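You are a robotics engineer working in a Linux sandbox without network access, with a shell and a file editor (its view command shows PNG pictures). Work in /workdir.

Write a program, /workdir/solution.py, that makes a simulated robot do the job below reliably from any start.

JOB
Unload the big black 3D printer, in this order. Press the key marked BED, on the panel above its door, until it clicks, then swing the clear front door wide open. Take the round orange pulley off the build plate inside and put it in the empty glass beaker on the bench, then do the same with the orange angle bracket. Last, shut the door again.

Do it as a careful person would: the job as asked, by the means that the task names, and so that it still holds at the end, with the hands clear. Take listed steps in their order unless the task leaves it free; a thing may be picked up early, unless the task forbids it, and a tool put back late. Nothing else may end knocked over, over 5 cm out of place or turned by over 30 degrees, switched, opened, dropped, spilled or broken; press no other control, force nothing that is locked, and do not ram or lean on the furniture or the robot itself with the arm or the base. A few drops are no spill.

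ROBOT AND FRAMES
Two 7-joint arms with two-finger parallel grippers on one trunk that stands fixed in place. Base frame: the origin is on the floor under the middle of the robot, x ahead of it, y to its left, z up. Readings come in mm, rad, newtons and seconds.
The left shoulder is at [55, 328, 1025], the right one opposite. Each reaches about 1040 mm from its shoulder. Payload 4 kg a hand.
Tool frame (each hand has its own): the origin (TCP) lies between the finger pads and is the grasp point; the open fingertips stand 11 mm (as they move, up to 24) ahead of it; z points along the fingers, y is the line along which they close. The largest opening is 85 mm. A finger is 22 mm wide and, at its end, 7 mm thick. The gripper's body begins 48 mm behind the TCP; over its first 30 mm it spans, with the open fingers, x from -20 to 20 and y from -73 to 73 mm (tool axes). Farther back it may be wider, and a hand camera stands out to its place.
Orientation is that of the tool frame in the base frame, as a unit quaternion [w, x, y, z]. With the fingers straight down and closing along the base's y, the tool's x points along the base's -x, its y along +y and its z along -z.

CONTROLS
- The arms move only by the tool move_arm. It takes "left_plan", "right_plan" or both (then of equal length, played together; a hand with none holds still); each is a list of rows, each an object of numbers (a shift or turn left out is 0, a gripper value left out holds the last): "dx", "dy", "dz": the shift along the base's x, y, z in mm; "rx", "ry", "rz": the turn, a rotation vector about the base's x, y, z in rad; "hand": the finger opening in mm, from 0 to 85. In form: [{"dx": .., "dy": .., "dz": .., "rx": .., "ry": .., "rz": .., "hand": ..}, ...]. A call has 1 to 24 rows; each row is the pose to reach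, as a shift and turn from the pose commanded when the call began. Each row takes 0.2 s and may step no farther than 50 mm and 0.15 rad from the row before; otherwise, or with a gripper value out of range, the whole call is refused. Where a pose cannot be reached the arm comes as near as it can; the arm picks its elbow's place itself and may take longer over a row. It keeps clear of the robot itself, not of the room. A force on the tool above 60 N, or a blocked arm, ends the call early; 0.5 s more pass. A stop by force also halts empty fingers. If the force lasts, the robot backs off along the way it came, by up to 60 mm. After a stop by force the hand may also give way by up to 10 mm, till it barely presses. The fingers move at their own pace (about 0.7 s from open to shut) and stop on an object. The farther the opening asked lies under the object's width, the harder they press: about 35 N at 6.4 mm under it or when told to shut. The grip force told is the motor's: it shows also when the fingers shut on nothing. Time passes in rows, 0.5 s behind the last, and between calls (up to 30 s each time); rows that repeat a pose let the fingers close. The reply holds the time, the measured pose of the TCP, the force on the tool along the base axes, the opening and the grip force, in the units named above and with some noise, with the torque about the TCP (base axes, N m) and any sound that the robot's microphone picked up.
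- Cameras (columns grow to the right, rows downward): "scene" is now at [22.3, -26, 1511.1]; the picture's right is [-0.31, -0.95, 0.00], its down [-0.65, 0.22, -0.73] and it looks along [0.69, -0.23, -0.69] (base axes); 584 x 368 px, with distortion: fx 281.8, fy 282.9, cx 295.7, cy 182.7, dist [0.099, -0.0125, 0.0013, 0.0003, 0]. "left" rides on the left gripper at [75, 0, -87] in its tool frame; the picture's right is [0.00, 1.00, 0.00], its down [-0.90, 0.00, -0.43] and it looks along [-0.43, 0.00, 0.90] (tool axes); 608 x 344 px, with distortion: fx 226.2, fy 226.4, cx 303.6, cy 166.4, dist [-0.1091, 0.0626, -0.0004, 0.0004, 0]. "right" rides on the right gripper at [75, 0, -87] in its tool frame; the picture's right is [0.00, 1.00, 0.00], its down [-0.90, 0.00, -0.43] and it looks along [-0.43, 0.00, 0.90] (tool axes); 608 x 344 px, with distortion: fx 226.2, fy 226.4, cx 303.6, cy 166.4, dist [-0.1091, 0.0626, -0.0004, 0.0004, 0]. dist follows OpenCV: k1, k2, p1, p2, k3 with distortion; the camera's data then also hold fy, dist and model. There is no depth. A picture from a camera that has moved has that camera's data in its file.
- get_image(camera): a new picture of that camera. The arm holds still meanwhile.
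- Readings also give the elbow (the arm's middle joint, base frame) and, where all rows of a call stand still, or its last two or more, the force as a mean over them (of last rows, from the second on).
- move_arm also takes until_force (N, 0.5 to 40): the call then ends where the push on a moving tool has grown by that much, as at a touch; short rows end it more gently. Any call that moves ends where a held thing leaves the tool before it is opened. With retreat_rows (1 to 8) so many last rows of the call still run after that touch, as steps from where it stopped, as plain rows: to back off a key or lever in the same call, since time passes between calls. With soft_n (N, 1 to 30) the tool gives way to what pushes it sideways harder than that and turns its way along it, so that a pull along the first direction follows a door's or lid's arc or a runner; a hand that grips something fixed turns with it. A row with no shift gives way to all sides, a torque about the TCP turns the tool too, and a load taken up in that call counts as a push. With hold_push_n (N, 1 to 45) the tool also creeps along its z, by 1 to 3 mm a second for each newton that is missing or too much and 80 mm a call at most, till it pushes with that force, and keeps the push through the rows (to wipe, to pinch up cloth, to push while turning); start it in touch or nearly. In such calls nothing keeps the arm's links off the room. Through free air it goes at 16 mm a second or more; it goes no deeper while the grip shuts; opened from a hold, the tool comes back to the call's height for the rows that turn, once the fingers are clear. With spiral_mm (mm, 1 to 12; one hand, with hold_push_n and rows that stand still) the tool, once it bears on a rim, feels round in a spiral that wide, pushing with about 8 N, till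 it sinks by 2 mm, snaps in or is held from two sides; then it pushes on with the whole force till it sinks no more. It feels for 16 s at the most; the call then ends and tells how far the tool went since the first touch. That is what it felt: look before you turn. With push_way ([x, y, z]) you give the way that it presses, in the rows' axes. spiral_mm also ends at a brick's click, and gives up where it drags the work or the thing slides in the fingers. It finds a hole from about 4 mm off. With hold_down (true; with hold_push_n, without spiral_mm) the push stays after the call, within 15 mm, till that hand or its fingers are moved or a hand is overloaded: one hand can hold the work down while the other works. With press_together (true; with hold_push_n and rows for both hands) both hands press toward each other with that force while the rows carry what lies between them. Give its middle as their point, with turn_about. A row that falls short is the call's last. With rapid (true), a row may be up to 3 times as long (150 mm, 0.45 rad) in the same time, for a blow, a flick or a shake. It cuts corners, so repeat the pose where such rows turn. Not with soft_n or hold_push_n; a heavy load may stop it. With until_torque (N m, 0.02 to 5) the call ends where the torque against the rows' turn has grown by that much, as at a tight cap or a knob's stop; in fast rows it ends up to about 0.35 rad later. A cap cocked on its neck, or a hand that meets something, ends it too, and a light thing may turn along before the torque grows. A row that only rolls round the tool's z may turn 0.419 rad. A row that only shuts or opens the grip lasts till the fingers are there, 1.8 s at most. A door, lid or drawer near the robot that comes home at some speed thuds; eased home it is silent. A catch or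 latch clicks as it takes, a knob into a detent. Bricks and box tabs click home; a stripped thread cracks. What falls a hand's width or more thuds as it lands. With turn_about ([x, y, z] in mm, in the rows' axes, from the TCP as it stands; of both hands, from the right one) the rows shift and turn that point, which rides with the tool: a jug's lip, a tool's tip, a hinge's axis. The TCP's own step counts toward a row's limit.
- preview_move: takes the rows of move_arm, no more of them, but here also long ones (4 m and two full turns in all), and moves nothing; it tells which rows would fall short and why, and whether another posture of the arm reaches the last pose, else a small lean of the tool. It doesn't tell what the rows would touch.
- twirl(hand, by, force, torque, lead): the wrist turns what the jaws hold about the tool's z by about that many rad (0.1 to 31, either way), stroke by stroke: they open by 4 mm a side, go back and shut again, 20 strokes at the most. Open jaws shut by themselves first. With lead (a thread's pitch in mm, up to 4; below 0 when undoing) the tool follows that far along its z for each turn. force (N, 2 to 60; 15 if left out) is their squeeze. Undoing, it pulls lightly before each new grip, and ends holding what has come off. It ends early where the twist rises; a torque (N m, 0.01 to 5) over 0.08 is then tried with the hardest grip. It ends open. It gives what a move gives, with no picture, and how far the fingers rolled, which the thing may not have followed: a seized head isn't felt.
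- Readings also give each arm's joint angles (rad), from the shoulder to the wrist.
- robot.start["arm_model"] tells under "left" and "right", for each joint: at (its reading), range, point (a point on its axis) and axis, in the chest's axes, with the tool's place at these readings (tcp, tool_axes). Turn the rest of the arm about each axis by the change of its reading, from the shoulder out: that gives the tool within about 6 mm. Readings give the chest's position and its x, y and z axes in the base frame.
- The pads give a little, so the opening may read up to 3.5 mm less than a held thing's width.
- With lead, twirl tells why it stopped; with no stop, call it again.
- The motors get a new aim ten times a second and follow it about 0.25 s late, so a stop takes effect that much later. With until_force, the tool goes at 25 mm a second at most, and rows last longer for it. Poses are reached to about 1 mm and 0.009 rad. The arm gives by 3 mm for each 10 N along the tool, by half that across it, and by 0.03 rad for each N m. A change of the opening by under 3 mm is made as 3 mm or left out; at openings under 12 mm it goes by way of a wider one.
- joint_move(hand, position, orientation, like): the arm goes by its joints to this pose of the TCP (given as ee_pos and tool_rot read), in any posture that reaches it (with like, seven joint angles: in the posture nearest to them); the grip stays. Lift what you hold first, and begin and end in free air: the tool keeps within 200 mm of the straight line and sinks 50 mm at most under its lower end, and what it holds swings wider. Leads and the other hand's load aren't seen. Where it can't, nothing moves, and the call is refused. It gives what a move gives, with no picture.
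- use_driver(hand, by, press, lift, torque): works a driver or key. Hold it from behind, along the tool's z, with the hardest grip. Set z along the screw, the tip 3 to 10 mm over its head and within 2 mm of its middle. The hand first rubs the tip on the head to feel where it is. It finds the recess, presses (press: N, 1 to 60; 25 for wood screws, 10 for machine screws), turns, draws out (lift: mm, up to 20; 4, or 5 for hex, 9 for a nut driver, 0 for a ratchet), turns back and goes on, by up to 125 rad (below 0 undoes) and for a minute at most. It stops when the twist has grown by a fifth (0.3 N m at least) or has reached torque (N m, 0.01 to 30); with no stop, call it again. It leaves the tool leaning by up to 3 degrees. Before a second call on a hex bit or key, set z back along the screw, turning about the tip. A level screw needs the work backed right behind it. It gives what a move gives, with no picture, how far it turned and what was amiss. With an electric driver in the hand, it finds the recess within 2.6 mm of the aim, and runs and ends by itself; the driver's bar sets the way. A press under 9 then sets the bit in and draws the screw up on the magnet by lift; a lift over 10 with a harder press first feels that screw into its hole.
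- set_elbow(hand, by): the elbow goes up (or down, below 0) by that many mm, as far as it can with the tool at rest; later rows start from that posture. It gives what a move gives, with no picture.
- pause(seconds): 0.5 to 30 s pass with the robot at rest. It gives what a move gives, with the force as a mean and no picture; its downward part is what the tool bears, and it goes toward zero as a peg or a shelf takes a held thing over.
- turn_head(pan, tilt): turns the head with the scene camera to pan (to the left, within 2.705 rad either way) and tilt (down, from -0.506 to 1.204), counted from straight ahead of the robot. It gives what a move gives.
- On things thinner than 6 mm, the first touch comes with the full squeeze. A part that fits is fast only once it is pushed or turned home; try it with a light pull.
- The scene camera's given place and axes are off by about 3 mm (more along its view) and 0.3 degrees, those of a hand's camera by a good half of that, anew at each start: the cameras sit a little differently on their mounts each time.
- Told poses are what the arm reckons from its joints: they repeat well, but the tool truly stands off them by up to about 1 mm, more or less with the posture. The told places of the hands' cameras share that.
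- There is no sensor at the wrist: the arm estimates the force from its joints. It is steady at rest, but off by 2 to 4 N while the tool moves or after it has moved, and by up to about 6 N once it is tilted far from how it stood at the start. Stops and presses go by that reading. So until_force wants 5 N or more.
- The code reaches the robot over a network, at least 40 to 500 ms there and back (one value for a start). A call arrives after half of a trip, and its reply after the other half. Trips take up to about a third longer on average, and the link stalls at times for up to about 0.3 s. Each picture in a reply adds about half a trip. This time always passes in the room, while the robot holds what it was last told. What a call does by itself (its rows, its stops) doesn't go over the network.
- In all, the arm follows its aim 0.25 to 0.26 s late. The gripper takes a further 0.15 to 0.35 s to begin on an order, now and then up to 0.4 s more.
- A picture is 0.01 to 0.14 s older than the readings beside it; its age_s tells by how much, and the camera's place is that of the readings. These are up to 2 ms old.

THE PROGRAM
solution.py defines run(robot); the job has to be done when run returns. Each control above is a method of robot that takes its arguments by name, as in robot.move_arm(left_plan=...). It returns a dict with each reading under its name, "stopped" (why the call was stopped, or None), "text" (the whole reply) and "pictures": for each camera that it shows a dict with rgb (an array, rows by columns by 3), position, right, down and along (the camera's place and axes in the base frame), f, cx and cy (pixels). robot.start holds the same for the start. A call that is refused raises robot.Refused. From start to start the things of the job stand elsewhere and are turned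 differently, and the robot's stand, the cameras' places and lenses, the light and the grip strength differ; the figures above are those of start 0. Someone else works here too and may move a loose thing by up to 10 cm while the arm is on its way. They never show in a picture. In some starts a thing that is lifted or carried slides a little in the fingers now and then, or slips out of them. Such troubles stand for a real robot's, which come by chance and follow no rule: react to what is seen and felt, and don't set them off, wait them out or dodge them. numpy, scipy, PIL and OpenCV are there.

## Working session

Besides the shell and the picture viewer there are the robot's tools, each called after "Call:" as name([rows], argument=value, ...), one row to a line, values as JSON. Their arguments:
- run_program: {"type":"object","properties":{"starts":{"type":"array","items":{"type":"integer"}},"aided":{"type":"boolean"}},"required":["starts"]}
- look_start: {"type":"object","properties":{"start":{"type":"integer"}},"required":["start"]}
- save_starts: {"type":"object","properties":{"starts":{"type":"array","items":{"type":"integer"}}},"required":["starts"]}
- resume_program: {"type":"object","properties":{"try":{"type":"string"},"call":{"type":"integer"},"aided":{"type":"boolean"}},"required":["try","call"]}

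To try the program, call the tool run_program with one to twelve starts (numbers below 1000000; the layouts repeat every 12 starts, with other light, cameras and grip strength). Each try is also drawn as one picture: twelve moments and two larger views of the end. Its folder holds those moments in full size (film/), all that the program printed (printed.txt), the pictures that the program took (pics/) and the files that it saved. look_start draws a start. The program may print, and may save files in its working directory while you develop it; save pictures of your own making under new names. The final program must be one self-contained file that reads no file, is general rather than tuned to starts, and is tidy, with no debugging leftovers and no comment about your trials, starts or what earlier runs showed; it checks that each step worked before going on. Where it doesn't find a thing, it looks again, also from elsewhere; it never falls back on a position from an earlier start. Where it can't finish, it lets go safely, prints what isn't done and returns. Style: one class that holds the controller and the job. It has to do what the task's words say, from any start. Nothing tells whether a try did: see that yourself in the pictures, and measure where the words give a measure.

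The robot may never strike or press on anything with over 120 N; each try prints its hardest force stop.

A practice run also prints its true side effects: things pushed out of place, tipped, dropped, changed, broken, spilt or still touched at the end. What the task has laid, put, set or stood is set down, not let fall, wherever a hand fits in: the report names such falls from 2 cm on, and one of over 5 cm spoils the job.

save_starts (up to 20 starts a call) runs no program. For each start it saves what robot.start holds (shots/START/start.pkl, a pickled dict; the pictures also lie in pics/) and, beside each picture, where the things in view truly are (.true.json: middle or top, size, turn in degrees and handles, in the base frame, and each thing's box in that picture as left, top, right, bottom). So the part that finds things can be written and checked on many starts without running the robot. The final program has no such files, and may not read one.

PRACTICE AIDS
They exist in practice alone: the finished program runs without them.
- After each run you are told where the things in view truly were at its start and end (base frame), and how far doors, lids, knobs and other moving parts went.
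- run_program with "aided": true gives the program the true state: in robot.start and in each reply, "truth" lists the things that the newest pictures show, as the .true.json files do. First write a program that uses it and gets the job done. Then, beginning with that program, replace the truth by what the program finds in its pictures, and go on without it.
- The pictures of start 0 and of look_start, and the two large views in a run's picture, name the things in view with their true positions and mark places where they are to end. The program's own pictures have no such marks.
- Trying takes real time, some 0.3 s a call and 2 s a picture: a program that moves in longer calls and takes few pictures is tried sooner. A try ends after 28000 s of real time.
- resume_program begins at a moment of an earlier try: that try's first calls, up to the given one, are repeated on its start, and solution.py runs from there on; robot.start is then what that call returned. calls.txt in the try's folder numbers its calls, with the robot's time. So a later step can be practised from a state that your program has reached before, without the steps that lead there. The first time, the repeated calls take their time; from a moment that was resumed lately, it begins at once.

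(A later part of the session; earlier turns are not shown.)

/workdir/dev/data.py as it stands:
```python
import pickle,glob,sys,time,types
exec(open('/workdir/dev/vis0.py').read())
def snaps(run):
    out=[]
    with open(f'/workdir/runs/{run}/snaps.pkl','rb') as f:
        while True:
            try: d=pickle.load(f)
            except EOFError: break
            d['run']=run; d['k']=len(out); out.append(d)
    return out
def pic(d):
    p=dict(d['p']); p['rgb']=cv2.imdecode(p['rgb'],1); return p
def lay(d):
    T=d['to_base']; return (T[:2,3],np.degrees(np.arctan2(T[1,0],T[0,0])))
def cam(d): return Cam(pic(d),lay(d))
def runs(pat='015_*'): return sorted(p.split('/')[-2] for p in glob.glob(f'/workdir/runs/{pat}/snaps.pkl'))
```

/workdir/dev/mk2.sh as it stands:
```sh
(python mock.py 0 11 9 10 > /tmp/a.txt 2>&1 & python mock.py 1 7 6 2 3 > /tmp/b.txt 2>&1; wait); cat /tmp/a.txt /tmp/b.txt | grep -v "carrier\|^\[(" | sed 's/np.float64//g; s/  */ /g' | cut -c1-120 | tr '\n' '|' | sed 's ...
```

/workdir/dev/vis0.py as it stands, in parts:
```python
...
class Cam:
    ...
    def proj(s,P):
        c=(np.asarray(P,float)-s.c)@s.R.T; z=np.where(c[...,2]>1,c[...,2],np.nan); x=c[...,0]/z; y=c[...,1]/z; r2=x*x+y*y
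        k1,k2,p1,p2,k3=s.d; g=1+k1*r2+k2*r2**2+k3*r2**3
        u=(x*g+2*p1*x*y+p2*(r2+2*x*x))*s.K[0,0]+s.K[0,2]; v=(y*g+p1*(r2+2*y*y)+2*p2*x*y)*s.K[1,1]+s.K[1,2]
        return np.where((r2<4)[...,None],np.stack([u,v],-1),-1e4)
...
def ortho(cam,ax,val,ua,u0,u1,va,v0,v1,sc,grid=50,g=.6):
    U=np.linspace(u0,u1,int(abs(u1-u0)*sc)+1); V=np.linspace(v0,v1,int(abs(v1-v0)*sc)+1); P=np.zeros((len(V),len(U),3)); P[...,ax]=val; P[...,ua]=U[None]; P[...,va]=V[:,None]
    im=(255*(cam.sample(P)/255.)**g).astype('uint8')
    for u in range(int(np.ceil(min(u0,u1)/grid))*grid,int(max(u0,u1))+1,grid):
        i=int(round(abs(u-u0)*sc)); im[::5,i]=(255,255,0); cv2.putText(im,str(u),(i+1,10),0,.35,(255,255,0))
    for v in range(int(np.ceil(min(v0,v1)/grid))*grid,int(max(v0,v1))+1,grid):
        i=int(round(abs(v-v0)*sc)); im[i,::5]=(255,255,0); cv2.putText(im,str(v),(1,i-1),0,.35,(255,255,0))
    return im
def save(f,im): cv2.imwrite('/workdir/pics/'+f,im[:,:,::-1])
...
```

Call:
run_program(starts=[36,37,38,42,43,47], aided=true)

```text
start 36: the program ran to its end; ended at 28 s after 17 calls; force stops 0; side effects: none; picture: runs/016_start36/film.png
truly, at the start (base frame, mm): printer bed key middle [529.0, -367.0, 1213.0], slid to -0.0 (shut 0.0, open 2.0); printer door middle [535.0, -395.0, 1013.0], turned to 0.0 degrees (shut 0.0, open 115.0); printed pulley middle [670.0, -350.0, 924.0], turned -90.0 degrees; lab beaker middle [633.0, -57.0, 857.0], turned 9.0 degrees; printed bracket middle [670.0, -440.0, 931.0], turned -90.0 degrees; printer heat key middle [529.0, -344.0, 1213.0], slid to -0.0 (shut 0.0, open 2.0); printer model key middle [529.0, -321.0, 1213.0], slid to -0.0 (shut 0.0, open 2.0); lamp pouch middle [556.0, 448.0, 823.0],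 turned -48.0 degrees; fan pouch middle [620.0, 329.0, 836.0], turned -60.0 degrees; dial pouch middle [620.0, 310.0, 822.0], turned -52.0 degrees; beeper pouch middle [616.0, 403.0, 822.0], turned -30.0 degrees; build plate middle [719.0, -394.0, 918.0], turned -90.0 degrees; light sensor pouch middle [599.0, 530.0, 822.0], turned -119.0 degrees; push switch pouch middle [662.0, 448.0, 824.0], turned -34.0 degrees; display hand middle [663.0, 82.0, 983.0], turned -90.0 degrees
truly, at the end (base frame, mm): printer bed key middle [529.0, -367.0, 1213.0], slid to -0.0 (shut 0.0, open 2.0); printer door middle [535.0, -395.0, 1013.0], turned to 0.0 degrees (shut 0.0, open 115.0); printed pulley middle [670.0, -350.0, 924.0], turned -90.0 degrees; lab beaker middle [633.0, -57.0, 857.0], turned 9.0 degrees; printed bracket middle [670.0, -440.0, 931.0], turned -90.0 degrees
truly, parts that move: printer bed key slides from 0 (shut) to 2 (open) mm: -0 at the start, -0 to -0 on the way, -0 at the end; printer door turns from 0 (shut) to 115 (open) degrees: 0 at the start, 0 to 0 on the way, 0 at the end; printer heat key slides from 0 (shut) to 2 (open) mm: -0 at the start, -0 to -0 on the way, -0 at the end; printer model key slides from 0 (shut) to 2 (open) mm: -0 at the start, -0 to -0 on the way, -0 at the end; printer start key slides from 0 (shut) to 2 (open) mm: -0 at the start, -0 to -0 on the way, -0 at the end; printer stop key slides from 0 (shut) to 2 (open) mm: -0 at the start, -0 to -0 on the way, -0 at the end; printer lid turns from 0 (shut) to 100 (open) degrees: -0 at the start, -0 to -0 on the way, -0 at the end; printer gantry slides from -80 (shut) to 120 (open) mm: 120 at the start, 120 to 120 on the way, 120 at the end

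start 37: the program ran to its end; ended at 74 s after 39 calls; force stops 0; side effects: none; picture: runs/016_start37/film.png
truly, at the start (base frame, mm): printer bed key middle [729.0, -17.0, 1213.0], slid to -0.0 (shut 0.0, open 2.0); printer door middle [735.0, -45.0, 1013.0], turned to 0.0 degrees (shut 0.0, open 115.0); printed pulley middle [870.0, 0.0, 924.0], turned -90.0 degrees; lab beaker middle [845.0, 284.0, 857.0], turned -85.0 degrees; printed bracket middle [870.0, -90.0, 931.0], turned -90.0 degrees; laminated sign middle [747.0, -560.0, 1144.0], turned -90.0 degrees; printer stop key middle [729.0, -79.0, 1213.0], slid to -0.0 (shut 0.0, open 2.0)
truly, at the end (base frame, mm): printer bed key middle [729.0, -17.0, 1213.0], slid to -0.0 (shut 0.0, open 2.0); printer door middle [735.0, -45.0, 1013.0], turned to 0.0 degrees (shut 0.0, open 115.0); printed pulley middle [870.0, 0.0, 924.0], turned -90.0 degrees; lab beaker middle [845.0, 284.0, 857.0], turned -85.0 degrees; printed bracket middle [870.0, -90.0, 931.0], turned -90.0 degrees
truly, parts that move: printer bed key slides from 0 (shut) to 2 (open) mm: -0 at the start, -0 to -0 on the way, -0 at the end; printer door turns from 0 (shut) to 115 (open) degrees: 0 at the start, 0 to 0 on the way, 0 at the end; printer stop key slides from 0 (shut) to 2 (open) mm: -0 at the start, -0 to -0 on the way, -0 at the end; printer model key slides from 0 (shut) to 2 (open) mm: -0 at the start, -0 to -0 on the way, -0 at the end; printer heat key slides from 0 (shut) to 2 (open) mm: -0 at the start, -0 to -0 on the way, -0 at the end; printer start key slides from 0 (shut) to 2 (open) mm: -0 at the start, -0 to -0 on the way, -0 at the end; printer lid turns from 0 (shut) to 100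 (open) degrees: -0 at the start, -0 to -0 on the way, -0 at the end; printer gantry slides from -80 (shut) to 120 (open) mm: 120 at the start, 120 to 120 on the way, 120 at the end

start 38: the program ran to its end; ended at 57 s after 36 calls; force stops 0; side effects: none; picture: runs/016_start38/film.png
truly, at the start (base frame, mm): printer bed key middle [679.0, -67.0, 1213.0], slid to -0.0 (shut 0.0, open 2.0); printer door middle [685.0, -95.0, 1013.0], turned to 0.0 degrees (shut 0.0, open 115.0); printed pulley middle [820.0, -50.0, 924.0], turned -90.0 degrees; lab beaker middle [779.0, 232.0, 857.0], turned -92.0 degrees; printed bracket middle [820.0, -140.0, 931.0], turned -90.0 degrees; printer stop key middle [679.0, -129.0, 1213.0], slid to -0.0 (shut 0.0, open 2.0); printer start key middle [679.0, -105.0, 1213.0], slid to -0.0 (shut 0.0, open 2.0); laminated sign middle [697.0, -610.0, 1144.0], turned -90.0 degrees; printer heat key middle [679.0, -44.0, 1213.0], slid to -0.0 (shut 0.0, open 2.0); printer model key middle [679.0, -21.0, 1213.0], slid to -0.0 (shut 0.0, open 2.0)
truly, at the end (base frame, mm): printer bed key middle [679.0, -67.0, 1213.0], slid to -0.0 (shut 0.0, open 2.0); printer door middle [685.0, -95.0, 1013.0], turned to 0.0 degrees (shut 0.0, open 115.0); printed pulley middle [820.0, -50.0, 924.0], turned -90.0 degrees; lab beaker middle [779.0, 232.0, 857.0], turned -92.0 degrees; printed bracket middle [820.0, -140.0, 931.0], turned -90.0 degrees
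truly, parts that move: printer bed key slides from 0 (shut) to 2 (open) mm: -0 at the start, -0 to -0 on the way, -0 at the end; printer door turns from 0 (shut) to 115 (open) degrees: 0 at the start, 0 to 0 on the way, 0 at the end; printer stop key slides from 0 (shut) to 2 (open) mm: -0 at the start, -0 to -0 on the way, -0 at the end; printer start key slides from 0 (shut) to 2 (open) mm: -0 at the start, -0 to -0 on the way, -0 at the end; printer heat key slides from 0 (shut) to 2 (open) mm: -0 at the start, -0 to -0 on the way, -0 at the end; printer model key slides from 0 (shut) to 2 (open) mm: -0 at the start, -0 to -0 on the way, -0 at the end; printer lid turns from 0 (shut) to 100 (open) degrees: -0 at the start, -0 to -0 on the way, -0 at the end; printer gantry slides from -80 (shut) to 120 (open) mm: 120 at the start, 120 to 120 on the way, 120 at the end

start 42: the program ran to its end; ended at 39 s after 23 calls; force stops 0; side effects: none; picture: runs/016_start42/film.png
truly, at the start (base frame, mm): printer bed key middle [633.0, 44.0, 1213.0], slid to -0.0 (shut 0.0, open 2.0); printer door middle [658.0, 28.0, 1013.0], turned to 0.0 degrees (shut 0.0, open 115.0); printed pulley middle [721.0, 156.0, 924.0], turned -45.0 degrees; lab beaker middle [497.0, 333.0, 857.0], turned 34.0 degrees; printed bracket middle [785.0, 92.0, 931.0], turned -45.0 degrees; display hand middle [411.0, 456.0, 983.0], turned -45.0 degrees; display hand lead middle [410.0, 326.0, 805.0]; printer model key middle [601.0, 76.0, 1213.0], slid to -0.0 (shut 0.0, open 2.0); tied lead hank middle [544.0, 453.0, 824.0], turned 15.0 degrees; printer heat key middle [617.0, 60.0, 1213.0], slid to -0.0 (shut 0.0, open 2.0); light string reel middle [332.0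, 576.0, 831.0], turned -45.0 degrees; printer stop key middle [677.0, 0.0, 1213.0], slid to -0.0 (shut 0.0, open 2.0); printer start key middle [660.0, 17.0, 1213.0], slid to -0.0 (shut 0.0, open 2.0); dial pouch middle [219.0, 586.0, 822.0], turned -7.0 degrees; fan pouch middle [206.0, 600.0, 836.0], turned -15.0 degrees; tied lead hank middle [553.0, 588.0, 824.0], turned -45.0 degrees
truly, at the end (base frame, mm): printer bed key middle [633.0, 44.0, 1213.0], slid to -0.0 (shut 0.0, open 2.0); printer door middle [658.0, 28.0, 1013.0], turned to 0.0 degrees (shut 0.0, open 115.0); printed pulley middle [721.0, 156.0, 924.0], turned -45.0 degrees; lab beaker middle [497.0, 333.0, 857.0], turned 34.0 degrees; printed bracket middle [785.0, 92.0, 931.0], turned -45.0 degrees; lamp pouch middle [76.0, 639.0, 823.0], turned -3.0 degrees; beeper pouch middle [151.0, 650.0, 822.0], turned 15.0 degrees; light sensor pouch middle [49.0, 728.0, 822.0], turned -74.0 degrees; push switch pouch middle [152.0, 714.0, 824.0], turned 11.0 degrees; fan pouch middle [206.0, 600.0, 836.0], turned -15.0 degrees; motor pack box middle [170.0, 872.0, 880.0], turned -6.0 degrees; dial pouch middle [219.0, 586.0, 822.0], turned -7.0 degrees; timer pouch middle [268.0, 713.0, 836.0], turned -3.0 degrees; servo pouch middle [261.0, 727.0, 822.0], turned -15.0 degrees; tilt sensor pouch middle [166.0, 831.0, 822.0], turned 3.0 degrees; light string reel middle [332.0, 576.0, 831.0], turned -45.0 degrees
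truly, parts that move: printer bed key slides from 0 (shut) to 2 (open) mm: -0 at the start, -0 to -0 on the way, -0 at the end; printer door turns from 0 (shut) to 115 (open) degrees: 0 at the start, 0 to 0 on the way, 0 at the end; printer model key slides from 0 (shut) to 2 (open) mm: -0 at the start, -0 to -0 on the way, -0 at the end; printer heat key slides from 0 (shut) to 2 (open) mm: -0 at the start, -0 to -0 on the way, -0 at the end; printer stop key slides from 0 (shut) to 2 (open) mm: -0 at the start, -0 to -0 on the way, -0 at the end; printer start key slides from 0 (shut) to 2 (open) mm: -0 at the start, -0 to -0 on the way, -0 at the end

start 43: the program ran to its end; ended at 36 s after 21 calls; force stops 0; side effects: none; picture: runs/016_start43/film.png
truly, at the start (base frame, mm): printer bed key middle [579.0, -67.0, 1213.0], slid to -0.0 (shut 0.0, open 2.0); printer door middle [585.0, -95.0, 1013.0], turned to 0.0 degrees (shut 0.0, open 115.0); printed pulley middle [720.0, -50.0, 924.0], turned -90.0 degrees; lab beaker middle [674.0, 233.0, 857.0], turned 82.0 degrees; printed bracket middle [720.0, -140.0, 931.0], turned -90.0 degrees; printer stop key middle [579.0, -129.0, 1213.0], slid to -0.0 (shut 0.0, open 2.0); printer start key middle [579.0, -105.0, 1213.0], slid to -0.0 (shut 0.0, open 2.0); laminated sign middle [597.0, -610.0, 1144.0], turned -90.0 degrees; printer heat key middle [579.0, -44.0, 1213.0], slid to -0.0 (shut 0.0, open 2.0); printer model key middle [579.0, -21.0, 1213.0], slid to -0.0 (shut 0.0, open 2.0); display hand middle [713.0, 382.0, 983.0], turned -90.0 degrees; display hand lead middle [620.0, 290.0, 805.0]; front linkage arm middle [621.0, -667.0, 1269.0], turned to -0.0 degrees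 (shut -90.0, open 90.0)
truly, at the end (base frame, mm): printer bed key middle [579.0, -67.0, 1213.0], slid to -0.0 (shut 0.0, open 2.0); printer door middle [585.0, -95.0, 1013.0], turned to 0.0 degrees (shut 0.0, open 115.0); printed pulley middle [720.0, -50.0, 924.0], turned -90.0 degrees; lab beaker middle [674.0, 233.0, 857.0], turned 82.0 degrees; printed bracket middle [720.0, -140.0, 931.0], turned -90.0 degrees
truly, parts that move: printer bed key slides from 0 (shut) to 2 (open) mm: -0 at the start, -0 to -0 on the way, -0 at the end; printer door turns from 0 (shut) to 115 (open) degrees: 0 at the start, 0 to 0 on the way, 0 at the end; printer stop key slides from 0 (shut) to 2 (open) mm: -0 at the start, -0 to -0 on the way, -0 at the end; printer start key slides from 0 (shut) to 2 (open) mm: -0 at the start, -0 to -0 on the way, -0 at the end; printer heat key slides from 0 (shut) to 2 (open) mm: -0 at the start, -0 to -0 on the way, -0 at the end; printer model key slides from 0 (shut) to 2 (open) mm: -0 at the start, -0 to -0 on the way, -0 at the end; front linkage arm turns from -90 (shut) to 90 (open) degrees: -0 at the start, -0 to -0 on the way, -0 at the end; rear linkage arm turns from -90 (shut) to 90 (open) degrees: 0 at the start, 0 to 0 on the way, 0 at the end

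start 47: the program ran to its end; ended at 46 s after 25 calls; force stops 0; side effects: none; picture: runs/016_start47/film.png
truly, at the start (base frame, mm): printer bed key middle [527.0, 150.0, 1213.0], slid to -0.0 (shut 0.0, open 2.0); printer door middle [552.0, 134.0, 1013.0], turned to 0.0 degrees (shut 0.0, open 115.0); printed pulley middle [615.0, 262.0, 924.0], turned -45.0 degrees; lab beaker middle [400.0, 445.0, 857.0], turned 62.0 degrees; printed bracket middle [679.0, 198.0, 931.0], turned -45.0 degrees; display hand middle [305.0, 562.0, 983.0], turned -45.0 degrees; printer model key middle [495.0, 182.0, 1213.0], slid to -0.0 (shut 0.0, open 2.0); display hand light button middle [351.0, 523.0, 827.0], slid to -0.0 (shut 0.0, open 2.0); printer heat key middle [511.0, 166.0, 1213.0], slid to -0.0 (shut 0.0, open 2.0); display hand lead middle [304.0, 432.0, 805.0]; tied lead hank middle [438.0, 559.0, 824.0], turned 15.0 degrees; printer start key middle [554.0, 123.0, 1213.0], slid to -0.0 (shut 0.0, open 2.0); light string reel middle [226.0, 682.0, 831.0], turned -45.0 degrees; printer stop key middle [571.0, 106.0, 1213.0], slid to -0.0 (shut 0.0, open 2.0); tied lead hank middle [447.0, 694.0, 824.0], turned -45.0 degrees; build plate middle [681.0, 265.0, 918.0], turned -45.0 degrees
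truly, at the end (base frame, mm): printer bed key middle [527.0, 150.0, 1213.0], slid to -0.0 (shut 0.0, open 2.0); printer door middle [552.0, 134.0, 1013.0], turned to 0.0 degrees (shut 0.0, open 115.0); printed pulley middle [615.0, 262.0, 924.0], turned -45.0 degrees; lab beaker middle [400.0, 445.0, 857.0], turned 62.0 degrees; printed bracket middle [679.0, 198.0, 931.0], turned -45.0 degrees; fan pouch middle [100.0, 706.0, 836.0], turned -15.0 degrees; dial pouch middle [113.0, 693.0, 822.0], turned -7.0 degrees; display hand middle [305.0, 562.0, 983.0], turned -45.0 degrees; beeper pouch middle [45.0, 756.0, 822.0], turned 15.0 degrees; light string reel middle [226.0, 682.0, 831.0], turned -45.0 degrees; lamp pouch middle [-30.0, 745.0, 823.0], turned -3.0 degrees; timer pouch middle [162.0, 819.0, 836.0], turned -3.0 degrees; push switch pouch middle [46.0, 820.0, 824.0], turned 11.0 degrees; servo pouch middle [155.0, 833.0, 822.0], turned -15.0 degrees; light sensor pouch middle [-57.0, 834.0, 822.0], turned -74.0 degrees; motor pack box middle [63.0, 978.0, 880.0], turned -6.0 degrees
truly, parts that move: printer bed key slides from 0 (shut) to 2 (open) mm: -0 at the start, -0 to -0 on the way, -0 at the end; printer door turns from 0 (shut) to 115 (open) degrees: 0 at the start, 0 to 0 on the way, 0 at the end; printer model key slides from 0 (shut) to 2 (open) mm: -0 at the start, -0 to -0 on the way, -0 at the end; display hand light button slides from 0 (shut) to 2 (open) mm: -0 at the start, -0 to -0 on the way, -0 at the end; printer heat key slides from 0 (shut) to 2 (open) mm: -0 at the start, -0 to -0 on the way, -0 at the end; printer start key slides from 0 (shut) to 2 (open) mm: -0 at the start, -0 to -0 on the way, -0 at the end; printer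 stop key slides from 0 (shut) to 2 (open) mm: -0 at the start, -0 to -0 on the way, -0 at the end; printer gantry slides from -80 (shut) to 120 (open) mm: 120 at the start, 120 to 120 on the way, 120 at the end
```

```bash
cd /workdir/dev; cat ../runs/016_*/log.txt | cut -c1-110 | grep -v HOP | tr '\n' '|'; cat > t10.py <<'EOF'
exec(open('data.py').read())
ims=[]
for r in runs('016_*'):
    for d in snaps(r):
        if d['cam']=='scene': continue
        c=cam(d); 
        if np.linalg.norm(c.c-(0,-186,1213))<200: ims.append(ortho(c,0,-3,1,20,-390,2,1275,1150,4,grid=10000,g=.6))
print(len(ims))
save('m.png',np.vstack(ims[:3]))
EOF
python t10.py
```

```text
[4.9]    NO STROKE left 0|[4.9] left False|[16.1] right (0, 30, 0)|[16.7]    BEGIN failed left 2 0.060302011509930864|[22.7] left (0, 15, 0)|[53.8]    BEGIN failed right 8 0.057974150287201875|[55.7] right (20, 30, 0)|[15.5] left (0, 15, 0)|[42.4] right (0, 30, 0)|[5.1]    NO STROKE left 0|[5.1] left False|[19.9]    BEGIN failed right 5 0.09275479078758408|[22.1] right (0, 30, 0)|[6.2]    NO STROKE left 0|[6.2] left False|[21.7] right (20, 30, 0)|[6.1]    NO STROKE left 0|[6.1] left False|[26.0] right (20, 30, 0)|8
```

View /workdir/pics/m.png

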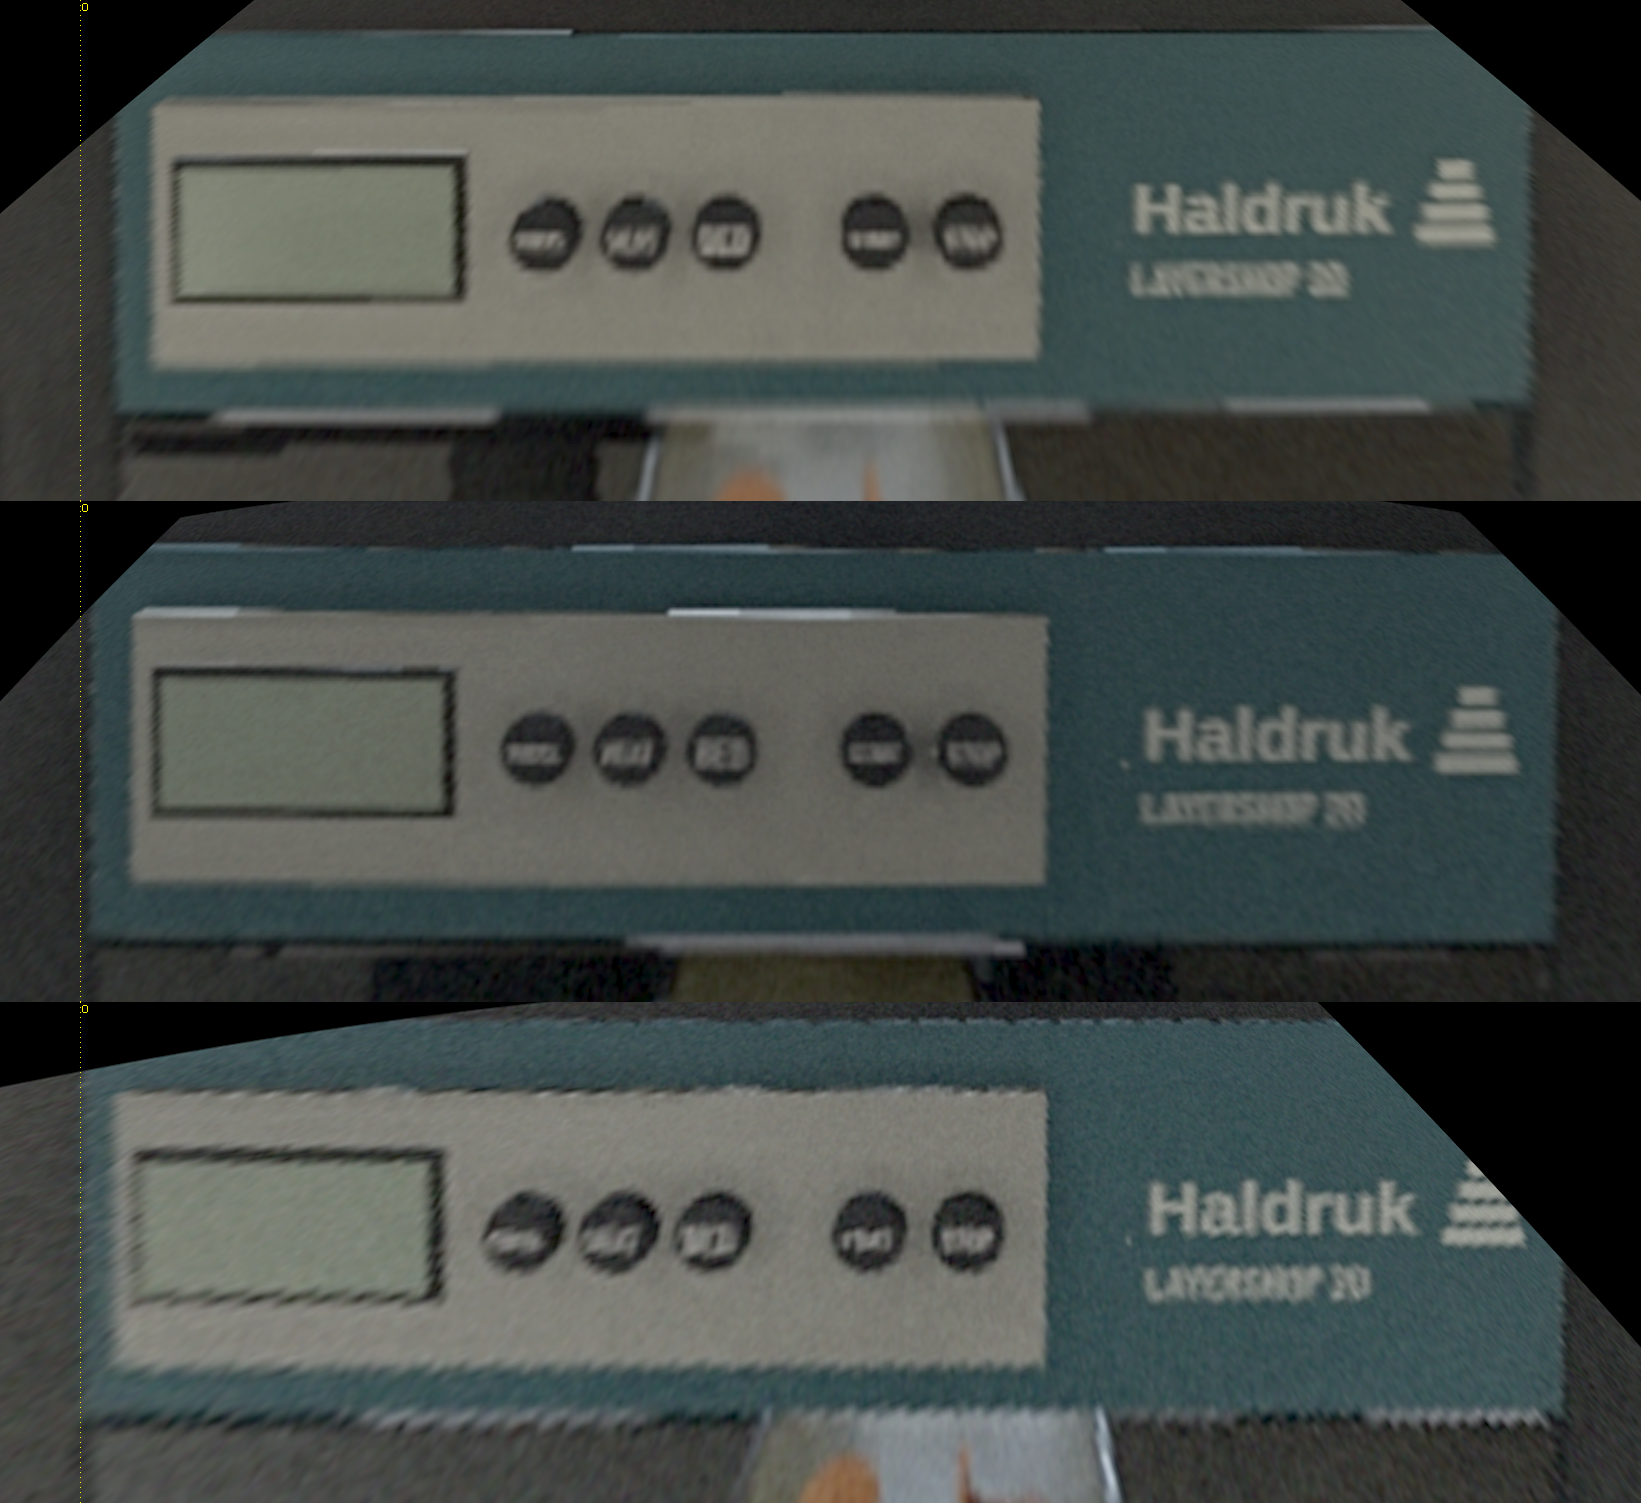

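```bash
cd /workdir/dev; cat > t11.py <<'EOF'
exec(open('data.py').read())
from scipy import optimize,ndimage
from scipy.special import erf
from scipy.spatial.transform import Rotation
# geometry: name -> value
G=dict(ty0=-1.,ty1=-372.,tz1=1263.,tx=2.,py0=-11.5,py1=-242.,pz0=1178.,pz1=1246.,px=-2.,ly0=-16.5,ly1=-93.,lz0=1195.,lz1=1232.,lw=2.2,kx=-4.,kr=9.,gy=-352.,gz=1210.,gp=6.,gw0=21.,gw1=4.,gh=3.8,ky0=-114.,kp=23.,ky3=-198.,kp2=24.,kz=1213.)
names=list(G)
def box(Y,Z,y0,y1,z0,z1,b): return .25*(erf((y0-Y)/b)+erf((Y-y1)/b))*(erf((Z-z0)/b)+erf((z1-Z)/b))
def layers(g,Y,Z,b):
    teal=box(Y,Z,g['ty0'],g['ty1'],1100,g['tz1'],b); plate=box(Y,Z,g['py0'],g['py1'],g['pz0'],g['pz1'],b)
    fr=box(Y,Z,g['ly0'],g['ly1'],g['lz0'],g['lz1'],b); w=g['lw']; lcd=box(Y,Z,g['ly0']-w,g['ly1']+w,g['lz0']+w,g['lz1']-w,b)
    keys=sum(.5+.5*erf((g['kr']-np.hypot(Y-y,Z-g['kz']))/b) for y in (g['ky0'],g['ky0']-g['kp'],g['ky0']-2*g['kp'],g['ky3'],g['ky3']-g['kp2']))
    logo=sum(box(Y,Z,g['gy']+(g['gw0']-k*g['gw1'])/2,g['gy']-(g['gw0']-k*g['gw1'])/2,g['gz']+k*g['gp']-g['gh']/2,g['gz']+k*g['gp']+g['gh']/2,b) for k in range(4))
    return np.c_[np.ones(len(Y)),teal,plate,fr,lcd,keys,logo,plate*Y/100,teal*Y/100,plate*(Z-1213)/50]
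Y,Z=[a.ravel() for a in np.meshgrid(np.arange(10,-385,-1.3),np.arange(1170,1256,1.3))]
L=layers(G,Y,Z,3.); edge=((L[:,1:7]>.04)&(L[:,1:7]<.96)).any(1)
edge&=~((Y<-255)&(Y>-339))&~((Z>1241)&(Y<-5)&(Y>-250))&~((L[:,5]>.5)&(abs(Z-1213)<4.5)&(np.min([abs(Y-y) for y in(-114,-137,-160,-198,-222)],0)<12))
Y,Z=Y[edge],Z[edge]; L=L[edge]; onkey=L[:,5]>.03; onplate=L[:,2]>.03; print(len(Y))
groups={}
for r in runs('016_*'):
    for d in snaps(r):
        if d['cam']!='scene':
            c=cam(d); c.img=np.sqrt(c.rgb/255.).astype('float32'); groups.setdefault((r,d['cam']),[]).append(c)
def moved(c,e):
    o=types.SimpleNamespace(**c.__dict__); o.c=c.c+e[:3]@c.R; o.R=Rotation.from_rotvec(np.radians(e[3:6])).as_matrix()@c.R; o.K=c.K.copy(); o.K[[0,1],[0,1]]*=1+e[6]/100; return o
def res(g,cs,e):
    P=np.c_[np.where(onkey,g['kx'],np.where(onplate,g['px'],g['tx'])),Y,Z]; out=[]
    for c in cs:
        uv=Cam.proj(moved(c,e),P); ok=getattr(c,'ok',None)
        if ok is None: ok=c.ok=(uv[:,0]>8)&(uv[:,0]<600)&(uv[:,1]>8)&(uv[:,1]<336)
        v=np.stack([ndimage.map_coordinates(c.img[...,k],[uv[ok,1],uv[ok,0]],order=1,mode='nearest') for k in range(3)],1)
        A=layers(g,Y[ok],Z[ok],1.15*np.linalg.norm(c.c-(0,-186,1213))/226); co=np.linalg.lstsq(A,v,rcond=None)[0]
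        out.append(((v-A@co)/v.std()).mean(1))
    return np.concatenate(out)
E={k:np.zeros(7) for k in groups}
if __name__=='__main__':
  for it in range(3):
    t=time.time()
    for k,cs in groups.items():
        f=lambda e:np.r_[res(G,cs,e),e/np.array([3,3,6,.3,.3,.3,1.5])]
        E[k]=optimize.least_squares(f,E[k],diff_step=None,x_scale=[1,1,1,.2,.2,.2,.5],loss='soft_l1',f_scale=.3,max_nfev=15).x
        if it==2 or it==0: print(k,E[k].round(2),res(G,cs,E[k]).std().round(3))
    f=lambda x:np.concatenate([res(dict(zip(names,x)),cs,E[k]) for k,cs in groups.items()])
    x=optimize.least_squares(f,[G[n] for n in names],loss='soft_l1',f_scale=.3,max_nfev=4,x_scale=1).x; G=dict(zip(names,x)); print({n:round(v,1) for n,v in G.items()},time.time()-t,flush=True)
  pickle.dump((G,E),open('/tmp/ge.pkl','wb'))
EOF
timeout 570 python t11.py | sed 's/np.float64//g' | cut -c1-600
```

```text
4921
('016_start36', 'right') [ 0.17 -0.06 -0.38  0.06 -0.06 -0.22 -0.03] 0.698
('016_start37', 'left') [-0.12  0.14  0.03  0.13 -0.04 -0.01  0.08] 0.451
('016_start37', 'right') [-0.31 -0.4   0.13  0.05 -0.    0.    0.19] 0.821
('016_start38', 'left') [-0.17  0.11  0.43  0.03 -0.02  0.    0.01] 0.727
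('016_start38', 'right') [ 0.06 -0.09 -0.02  0.08  0.02  0.11 -0.04] 0.699
('016_start42', 'right') [ 0.12  0.03  0.03  0.4  -0.28  0.01  0.03] 0.502
('016_start43', 'right') [ 0.07  0.13 -0.18  0.15 -0.04 -0.01  0.03] 0.56
('016_start47', 'right') [-0.14 -0.43  0.07  0.08 -0.08  0.14  0.16] 0.725
{'ty0': (0.1), 'ty1': (-371.5), 'tz1': (1262.9), 'tx': (2.0), 'py0': (-10.9), 'py1': (-240.7), 'pz0': (1178.7), 'pz1': (4532.4), 'px': (-1.9), 'ly0': (-16.2), 'ly1': (-92.9), 'lz0': (1194.3), 'lz1': (1232.7), 'lw': (3.2), 'kx': (-4.1), 'kr': (9.2), 'gy': (-351.9), 'gz': (1210.0), 'gp': (5.8), 'gw0': (20.8), 'gw1': (4.0), 'gh': (6.8), 'ky0': (-114.2), 'kp': (22.8), 'ky3': (-197.8), 'kp2': (23.6), 'kz': (1213.6)} 23.352904796600342
{'ty0': (0.1), 'ty1': (-371.5), 'tz1': (1262.9), 'tx': (2.0), 'py0': (-10.9), 'py1': (-240.7), 'pz0': (1178.7), 'pz1': (4532.4), 'px': (-1.9), 'ly0': (-16.2), 'ly1': (-92.9), 'lz0': (1194.3), 'lz1': (1232.7), 'lw': (3.2), 'kx': (-4.1), 'kr': (9.2), 'gy': (-351.9), 'gz': (1210.0), 'gp': (5.8), 'gw0': (20.8), 'gw1': (4.0), 'gh': (6.8), 'ky0': (-114.2), 'kp': (22.8), 'ky3': (-197.8), 'kp2': (23.6), 'kz': (1213.6)} 15.662020683288574
('016_start36', 'right') [ 0.16 -0.05 -0.39 -0.   -0.05 -0.25 -0.03] 0.669
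('016_start37', 'left') [-0.18 -0.04  0.15  0.09 -0.03  0.07  0.13] 0.397
('016_start37', 'right') [-0.32 -0.99  0.38 -0.04 -0.01 -0.23 -0.13] 0.752
('016_start38', 'left') [-0.26  0.03  0.5   0.26 -0.07  0.02  0.1 ] 0.568
('016_start38', 'right') [-0.03  0.18 -0.08  0.35 -0.26 -0.01  0.01] 0.398
('016_start42', 'right') [ 0.11  0.02  0.03  0.38 -0.27  0.02  0.04] 0.429
('016_start43', 'right') [ 0.09  0.12 -0.17  0.18 -0.05  0.01  0.  ] 0.443
('016_start47', 'right') [-0.14 -0.43  0.07  0.08 -0.08  0.14  0.16] 0.651
{'ty0': (0.1), 'ty1': (-371.5), 'tz1': (1262.9), 'tx': (2.0), 'py0': (-10.9), 'py1': (-240.7), 'pz0': (1178.7), 'pz1': (4532.4), 'px': (-1.9), 'ly0': (-16.2), 'ly1': (-92.9), 'lz0': (1194.3), 'lz1': (1232.7), 'lw': (3.2), 'kx': (-4.1), 'kr': (9.2), 'gy': (-351.9), 'gz': (1210.0), 'gp': (5.8), 'gw0': (20.8), 'gw1': (4.0), 'gh': (6.8), 'ky0': (-114.2), 'kp': (22.8), 'ky3': (-197.8), 'kp2': (23.6), 'kz': (1213.6)} 15.153607845306396
```

```bash
cd /workdir/dev; cat > t12.py <<'EOF'
exec(open('data.py').read())
from scipy import optimize,ndimage
from scipy.spatial.transform import Rotation
np.set_printoptions(precision=2,suppress=True,linewidth=170)
BOX=[((-418,42),(1163,1310),.18),((-372,0),(1163,1263),.3),((-242,-11),(1178,1246),.55),((-93,-16),(1194.5,1232.5),.15),((-90.5,-18.5),(1197,1230),.6)]+[((-362.5+2*k,-341.5-2*k),(1208+5.8*k,1212+5.8*k),.65) for k in range(4)]+[((-335,-266),(1213,1222),.48),((-323,-266),(1197,1204),.5)]
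def pattern(Y,Z):
    v=np.zeros(Y.shape)
    for (y0,y1),(z0,z1),c in BOX: v[(Y>y0)&(Y<y1)&(Z>z0)&(Z<z1)]=c
    for y in(-114,-137,-160,-198,-222): v[np.hypot(Y-y,Z-1213)<9]=.25
    return v.astype('float32')
MARKS=np.array([(-2,-20,1213),(-2,-85,1213),(-3,-137,1213),(-3,-210,1213),(1,-352,1218)],float); HW=[22,16,36,26,15]
def grid(m,hy,hz,st=.5):
    Y,Z=np.meshgrid(m[1]-np.arange(-hy,hy+.01,st),m[2]-np.arange(-hz,hz+.01,st)); return np.stack([np.full(Y.shape,m[0]),Y,Z],-1)
def find(c,R=12):
    out=[]
    for k,m in enumerate(MARKS):
        hz=25 if k<2 else 15
        g=grid(m,HW[k],hz); t=cv2.GaussianBlur(pattern(g[...,1],g[...,2]),(0,0),2)
        g=grid(m,HW[k]+R,hz+R); uv=Cam.proj(c,g).astype('float32'); im=cv2.remap(c.img,uv[...,0],uv[...,1],cv2.INTER_CUBIC)
        s=cv2.matchTemplate(im,t,cv2.TM_CCOEFF_NORMED); i,j=np.unravel_index(s[1:-1,1:-1].argmax(),np.array(s.shape)-2); i+=1;j+=1
        sub=lambda a,b,c_:(a-c_)/(2*(a-2*b+c_)-1e-9)
        p=m+(0,R-.5*(j+sub(*s[i,j-1:j+2])),R-.5*(i+sub(*s[i-1:i+2,j])))
        e=Cam.proj(c,grid(p,HW[k],hz,HW[k]/2)); inside=(e>2).all() and (e<(606,342)).all()
        out.append((*Cam.proj(c,p),s[i,j]*inside))
    return np.array(out)
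def moved(c,e):
    o=types.SimpleNamespace(**c.__dict__); o.c=c.c+e[:3]@c.R; o.R=Rotation.from_rotvec(np.radians(e[3:6])).as_matrix()@c.R; o.K=c.K.copy(); o.K[[0,1],[0,1]]*=1+e[6]/100; return o
groups={}
for r in runs('016_*'):
    for d in snaps(r):
        if d['cam']!='scene':
            c=cam(d); c.img=np.sqrt(c.rgb.mean(2)/255.).astype('float32'); groups.setdefault((r,d['cam']),[]).append(c)
n=len(groups); x=np.zeros(15+7*n)
for FS in (1.5,.01):
  for it in range(3):
    obs=[[find(moved(c,x[15+7*i:22+7*i])) for c in cs] for i,cs in enumerate(groups.values())]
    def f(x):
        M=MARKS+x[:15].reshape(5,3); out=[x[:15]/4]
        for i,cs in enumerate(groups.values()):
            e=x[15+7*i:22+7*i]; out.append(e/np.array([2,2,4,.2,.2,.2,FS]))
            for c,o in zip(cs,obs[i]): out.append(((Cam.proj(moved(c,e),M)-o[:,:2])[o[:,2]>.55]/.3).ravel())
        return np.concatenate(out)
    r=optimize.least_squares(f,x,method='lm'); x=r.x
  print('cost',r.cost,len(r.fun),'rms',r.fun.std()); print(MARKS+x[:15].reshape(5,3)); 
  for i,k in enumerate(groups): print(k,x[15+7*i:22+7*i],np.array(obs[i])[:,:,2].mean(0))
EOF
timeout 570 python t12.py | cut -c1-200
```

```text
cost 77.04181398714283 381 rms 0.6351056829679719
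[[  -2.19  -21.63 1211.72]
 [  -2.64  -85.38 1212.05]
 [  -2.48 -137.44 1211.33]
 [  -3.16 -210.3  1211.61]
 [   0.05 -352.2  1215.1 ]]
('016_start36', 'right') [-0.91  3.65  0.16  0.22 -0.06 -0.32 -0.04] [0.92 0.85 0.78 0.83 0.94]
('016_start37', 'left') [-1.54  0.25  1.05  0.23 -0.42  0.11  0.15] [0.93 0.88 0.8  0.85 0.96]
('016_start37', 'right') [ 0.16  2.51  7.78  0.18 -0.18 -0.23  0.42] [0.89 0.82 0.77 0.8  0.71]
('016_start38', 'left') [-0.89  1.21  4.47  0.3  -0.42  0.04  0.29] [0.68 0.86 0.8  0.83 0.93]
('016_start38', 'right') [ 1.18  1.65 -0.1   0.31 -0.3  -0.05  0.13] [0.9  0.82 0.82 0.84 0.91]
('016_start42', 'right') [ 0.39  1.33  2.25  0.22 -0.29 -0.05  0.  ] [0.68 0.85 0.79 0.82 0.94]
('016_start43', 'right') [-0.35  1.59 -0.43  0.16 -0.38  0.07  0.15] [0.88 0.81 0.81 0.84 0.69]
('016_start47', 'right') [ 2.31  2.87 -0.36  0.05 -0.3  -0.1   0.2 ] [0.89 0.83 0.8  0.82 0.7 ]
cost 78.51469053881402 381 rms 0.6411134634475054
[[  -2.3   -21.36 1211.8 ]
 [  -2.7   -85.2  1212.1 ]
 [  -2.5  -137.33 1211.34]
 [  -3.18 -210.32 1211.61]
 [  -0.04 -352.42 1215.16]]
('016_start36', 'right') [-0.92  3.82 -0.29  0.2  -0.06 -0.32 -0.  ] [0.92 0.84 0.78 0.83 0.94]
('016_start37', 'left') [-1.56  0.28  0.9   0.25 -0.42  0.11  0.  ] [0.93 0.88 0.8  0.84 0.96]
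('016_start37', 'right') [ 0.11  2.41  8.17  0.24 -0.18 -0.24  0.  ] [0.89 0.82 0.77 0.8  0.71]
('016_start38', 'left') [-0.94  1.18  4.58  0.34 -0.43  0.04  0.  ] [0.68 0.86 0.8  0.83 0.93]
('016_start38', 'right') [ 1.16  1.72 -0.26  0.33 -0.3  -0.04 -0.  ] [0.9  0.82 0.82 0.84 0.91]
('016_start42', 'right') [ 0.39  1.46  1.85  0.22 -0.28 -0.05 -0.  ] [0.68 0.86 0.78 0.82 0.94]
('016_start43', 'right') [-0.38  1.64 -0.54  0.18 -0.38  0.07  0.  ] [0.88 0.81 0.81 0.84 0.69]
('016_start47', 'right') [ 2.26  2.86 -0.38  0.08 -0.3  -0.1   0.  ] [0.89 0.83 0.8  0.82 0.7 ]
```

```bash
cd /workdir/dev; python - <<'EOF'
s=open('t12.py').read()
s=s[:s.index('n=len(groups)')]+'''n=len(groups); x=np.zeros(18+7*n)
for FS in (.01,):
  for it in range(3):
    obs=[[find(moved(c,x[15+7*i:22+7*i])) for c in cs] for i,cs in enumerate(groups.values())]
    def f(x):
        M=MARKS+x[:15].reshape(5,3); out=[x[:15]/4]
        for i,cs in enumerate(groups.values()):
            e=x[15+7*i:22+7*i]; out.append(e/np.array([2,2,4,.2,.2,.2,FS]))
            for c,o in zip(cs,obs[i]): out.append(((Cam.proj(moved(c,e),M)+x[-3:-1]-o[:,:2])[o[:,2]>.55]/.2).ravel())
        return np.r_[np.concatenate(out),x[-1]]
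    r=optimize.least_squares(f,x,method='lm'); x=r.x
  print('cost',r.cost,len(r.fun),'rms',r.fun.std(),'duv',x[-3:]); print(MARKS+x[:15].reshape(5,3)); 
  for i,k in enumerate(groups): print(k,x[15+7*i:22+7*i],groups[k][0].K[:2,2],groups[k][0].K[0,0])
'''
open('t13.py','w').write(s)
EOF
timeout 570 python t13.py | cut -c1-200
```

```text
cost 118.39528778792918 384 rms 0.7851208557707711 duv [-1.03 -1.06  0.  ]
[[  -3.38  -20.77 1211.38]
 [  -3.39  -84.61 1211.37]
 [  -3.1  -136.79 1210.55]
 [  -3.63 -209.82 1210.74]
 [  -0.2  -351.85 1214.02]]
('016_start36', 'right') [-1.46  4.62  0.23 -0.04  0.18 -0.25 -0.  ] [303.6 166.4] 226.2
('016_start37', 'left') [-2.16  1.13  1.17  0.02 -0.18  0.14 -0.  ] [303.6 166.4] 226.2
('016_start37', 'right') [-0.56  3.05  8.73  0.01  0.05 -0.15  0.  ] [303.6 166.4] 226.2
('016_start38', 'left') [-1.55  2.04  4.87  0.1  -0.2   0.07  0.  ] [303.6 166.4] 226.2
('016_start38', 'right') [ 0.64  2.47  0.26  0.1  -0.06  0.03 -0.  ] [303.6 166.4] 226.2
('016_start42', 'right') [-0.15  2.24  2.35 -0.01 -0.05  0.01 -0.  ] [303.6 166.4] 226.2
('016_start43', 'right') [-1.09  2.24 -0.01 -0.04 -0.16  0.15 -0.  ] [303.6 166.4] 226.2
('016_start47', 'right') [ 1.58  3.54  0.18 -0.16 -0.08 -0.01  0.  ] [303.6 166.4] 226.2
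```

Call:
save_starts(starts=[48,60,72,84,96,49,50,53,54,55,57,58,59,62,66,61])

```text
shots/48: start.pkl, pics/000_scene.true.json, pics/000_right.true.json, pics/000_left.true.json
shots/60: start.pkl, pics/000_scene.true.json, pics/000_right.true.json, pics/000_left.true.json
shots/72: start.pkl, pics/000_scene.true.json, pics/000_right.true.json, pics/000_left.true.json
shots/84: start.pkl, pics/000_scene.true.json, pics/000_right.true.json, pics/000_left.true.json
shots/96: start.pkl, pics/000_scene.true.json, pics/000_right.true.json, pics/000_left.true.json
shots/49: start.pkl, pics/000_scene.true.json, pics/000_right.true.json, pics/000_left.true.json
shots/50: start.pkl, pics/000_scene.true.json, pics/000_right.true.json, pics/000_left.true.json
shots/53: start.pkl, pics/000_scene.true.json, pics/000_right.true.json, pics/000_left.true.json
shots/54: start.pkl, pics/000_scene.true.json, pics/000_right.true.json, pics/000_left.true.json
shots/55: start.pkl, pics/000_scene.true.json, pics/000_right.true.json, pics/000_left.true.json
shots/57: start.pkl, pics/000_scene.true.json, pics/000_right.true.json, pics/000_left.true.json
shots/58: start.pkl, pics/000_scene.true.json, pics/000_right.true.json, pics/000_left.true.json
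shots/59: start.pkl, pics/000_scene.true.json, pics/000_right.true.json, pics/000_left.true.json
shots/62: start.pkl, pics/000_scene.true.json, pics/000_right.true.json, pics/000_left.true.json
shots/66: start.pkl, pics/000_scene.true.json, pics/000_right.true.json, pics/000_left.true.json
shots/61: start.pkl, pics/000_scene.true.json, pics/000_right.true.json, pics/000_left.true.json
```

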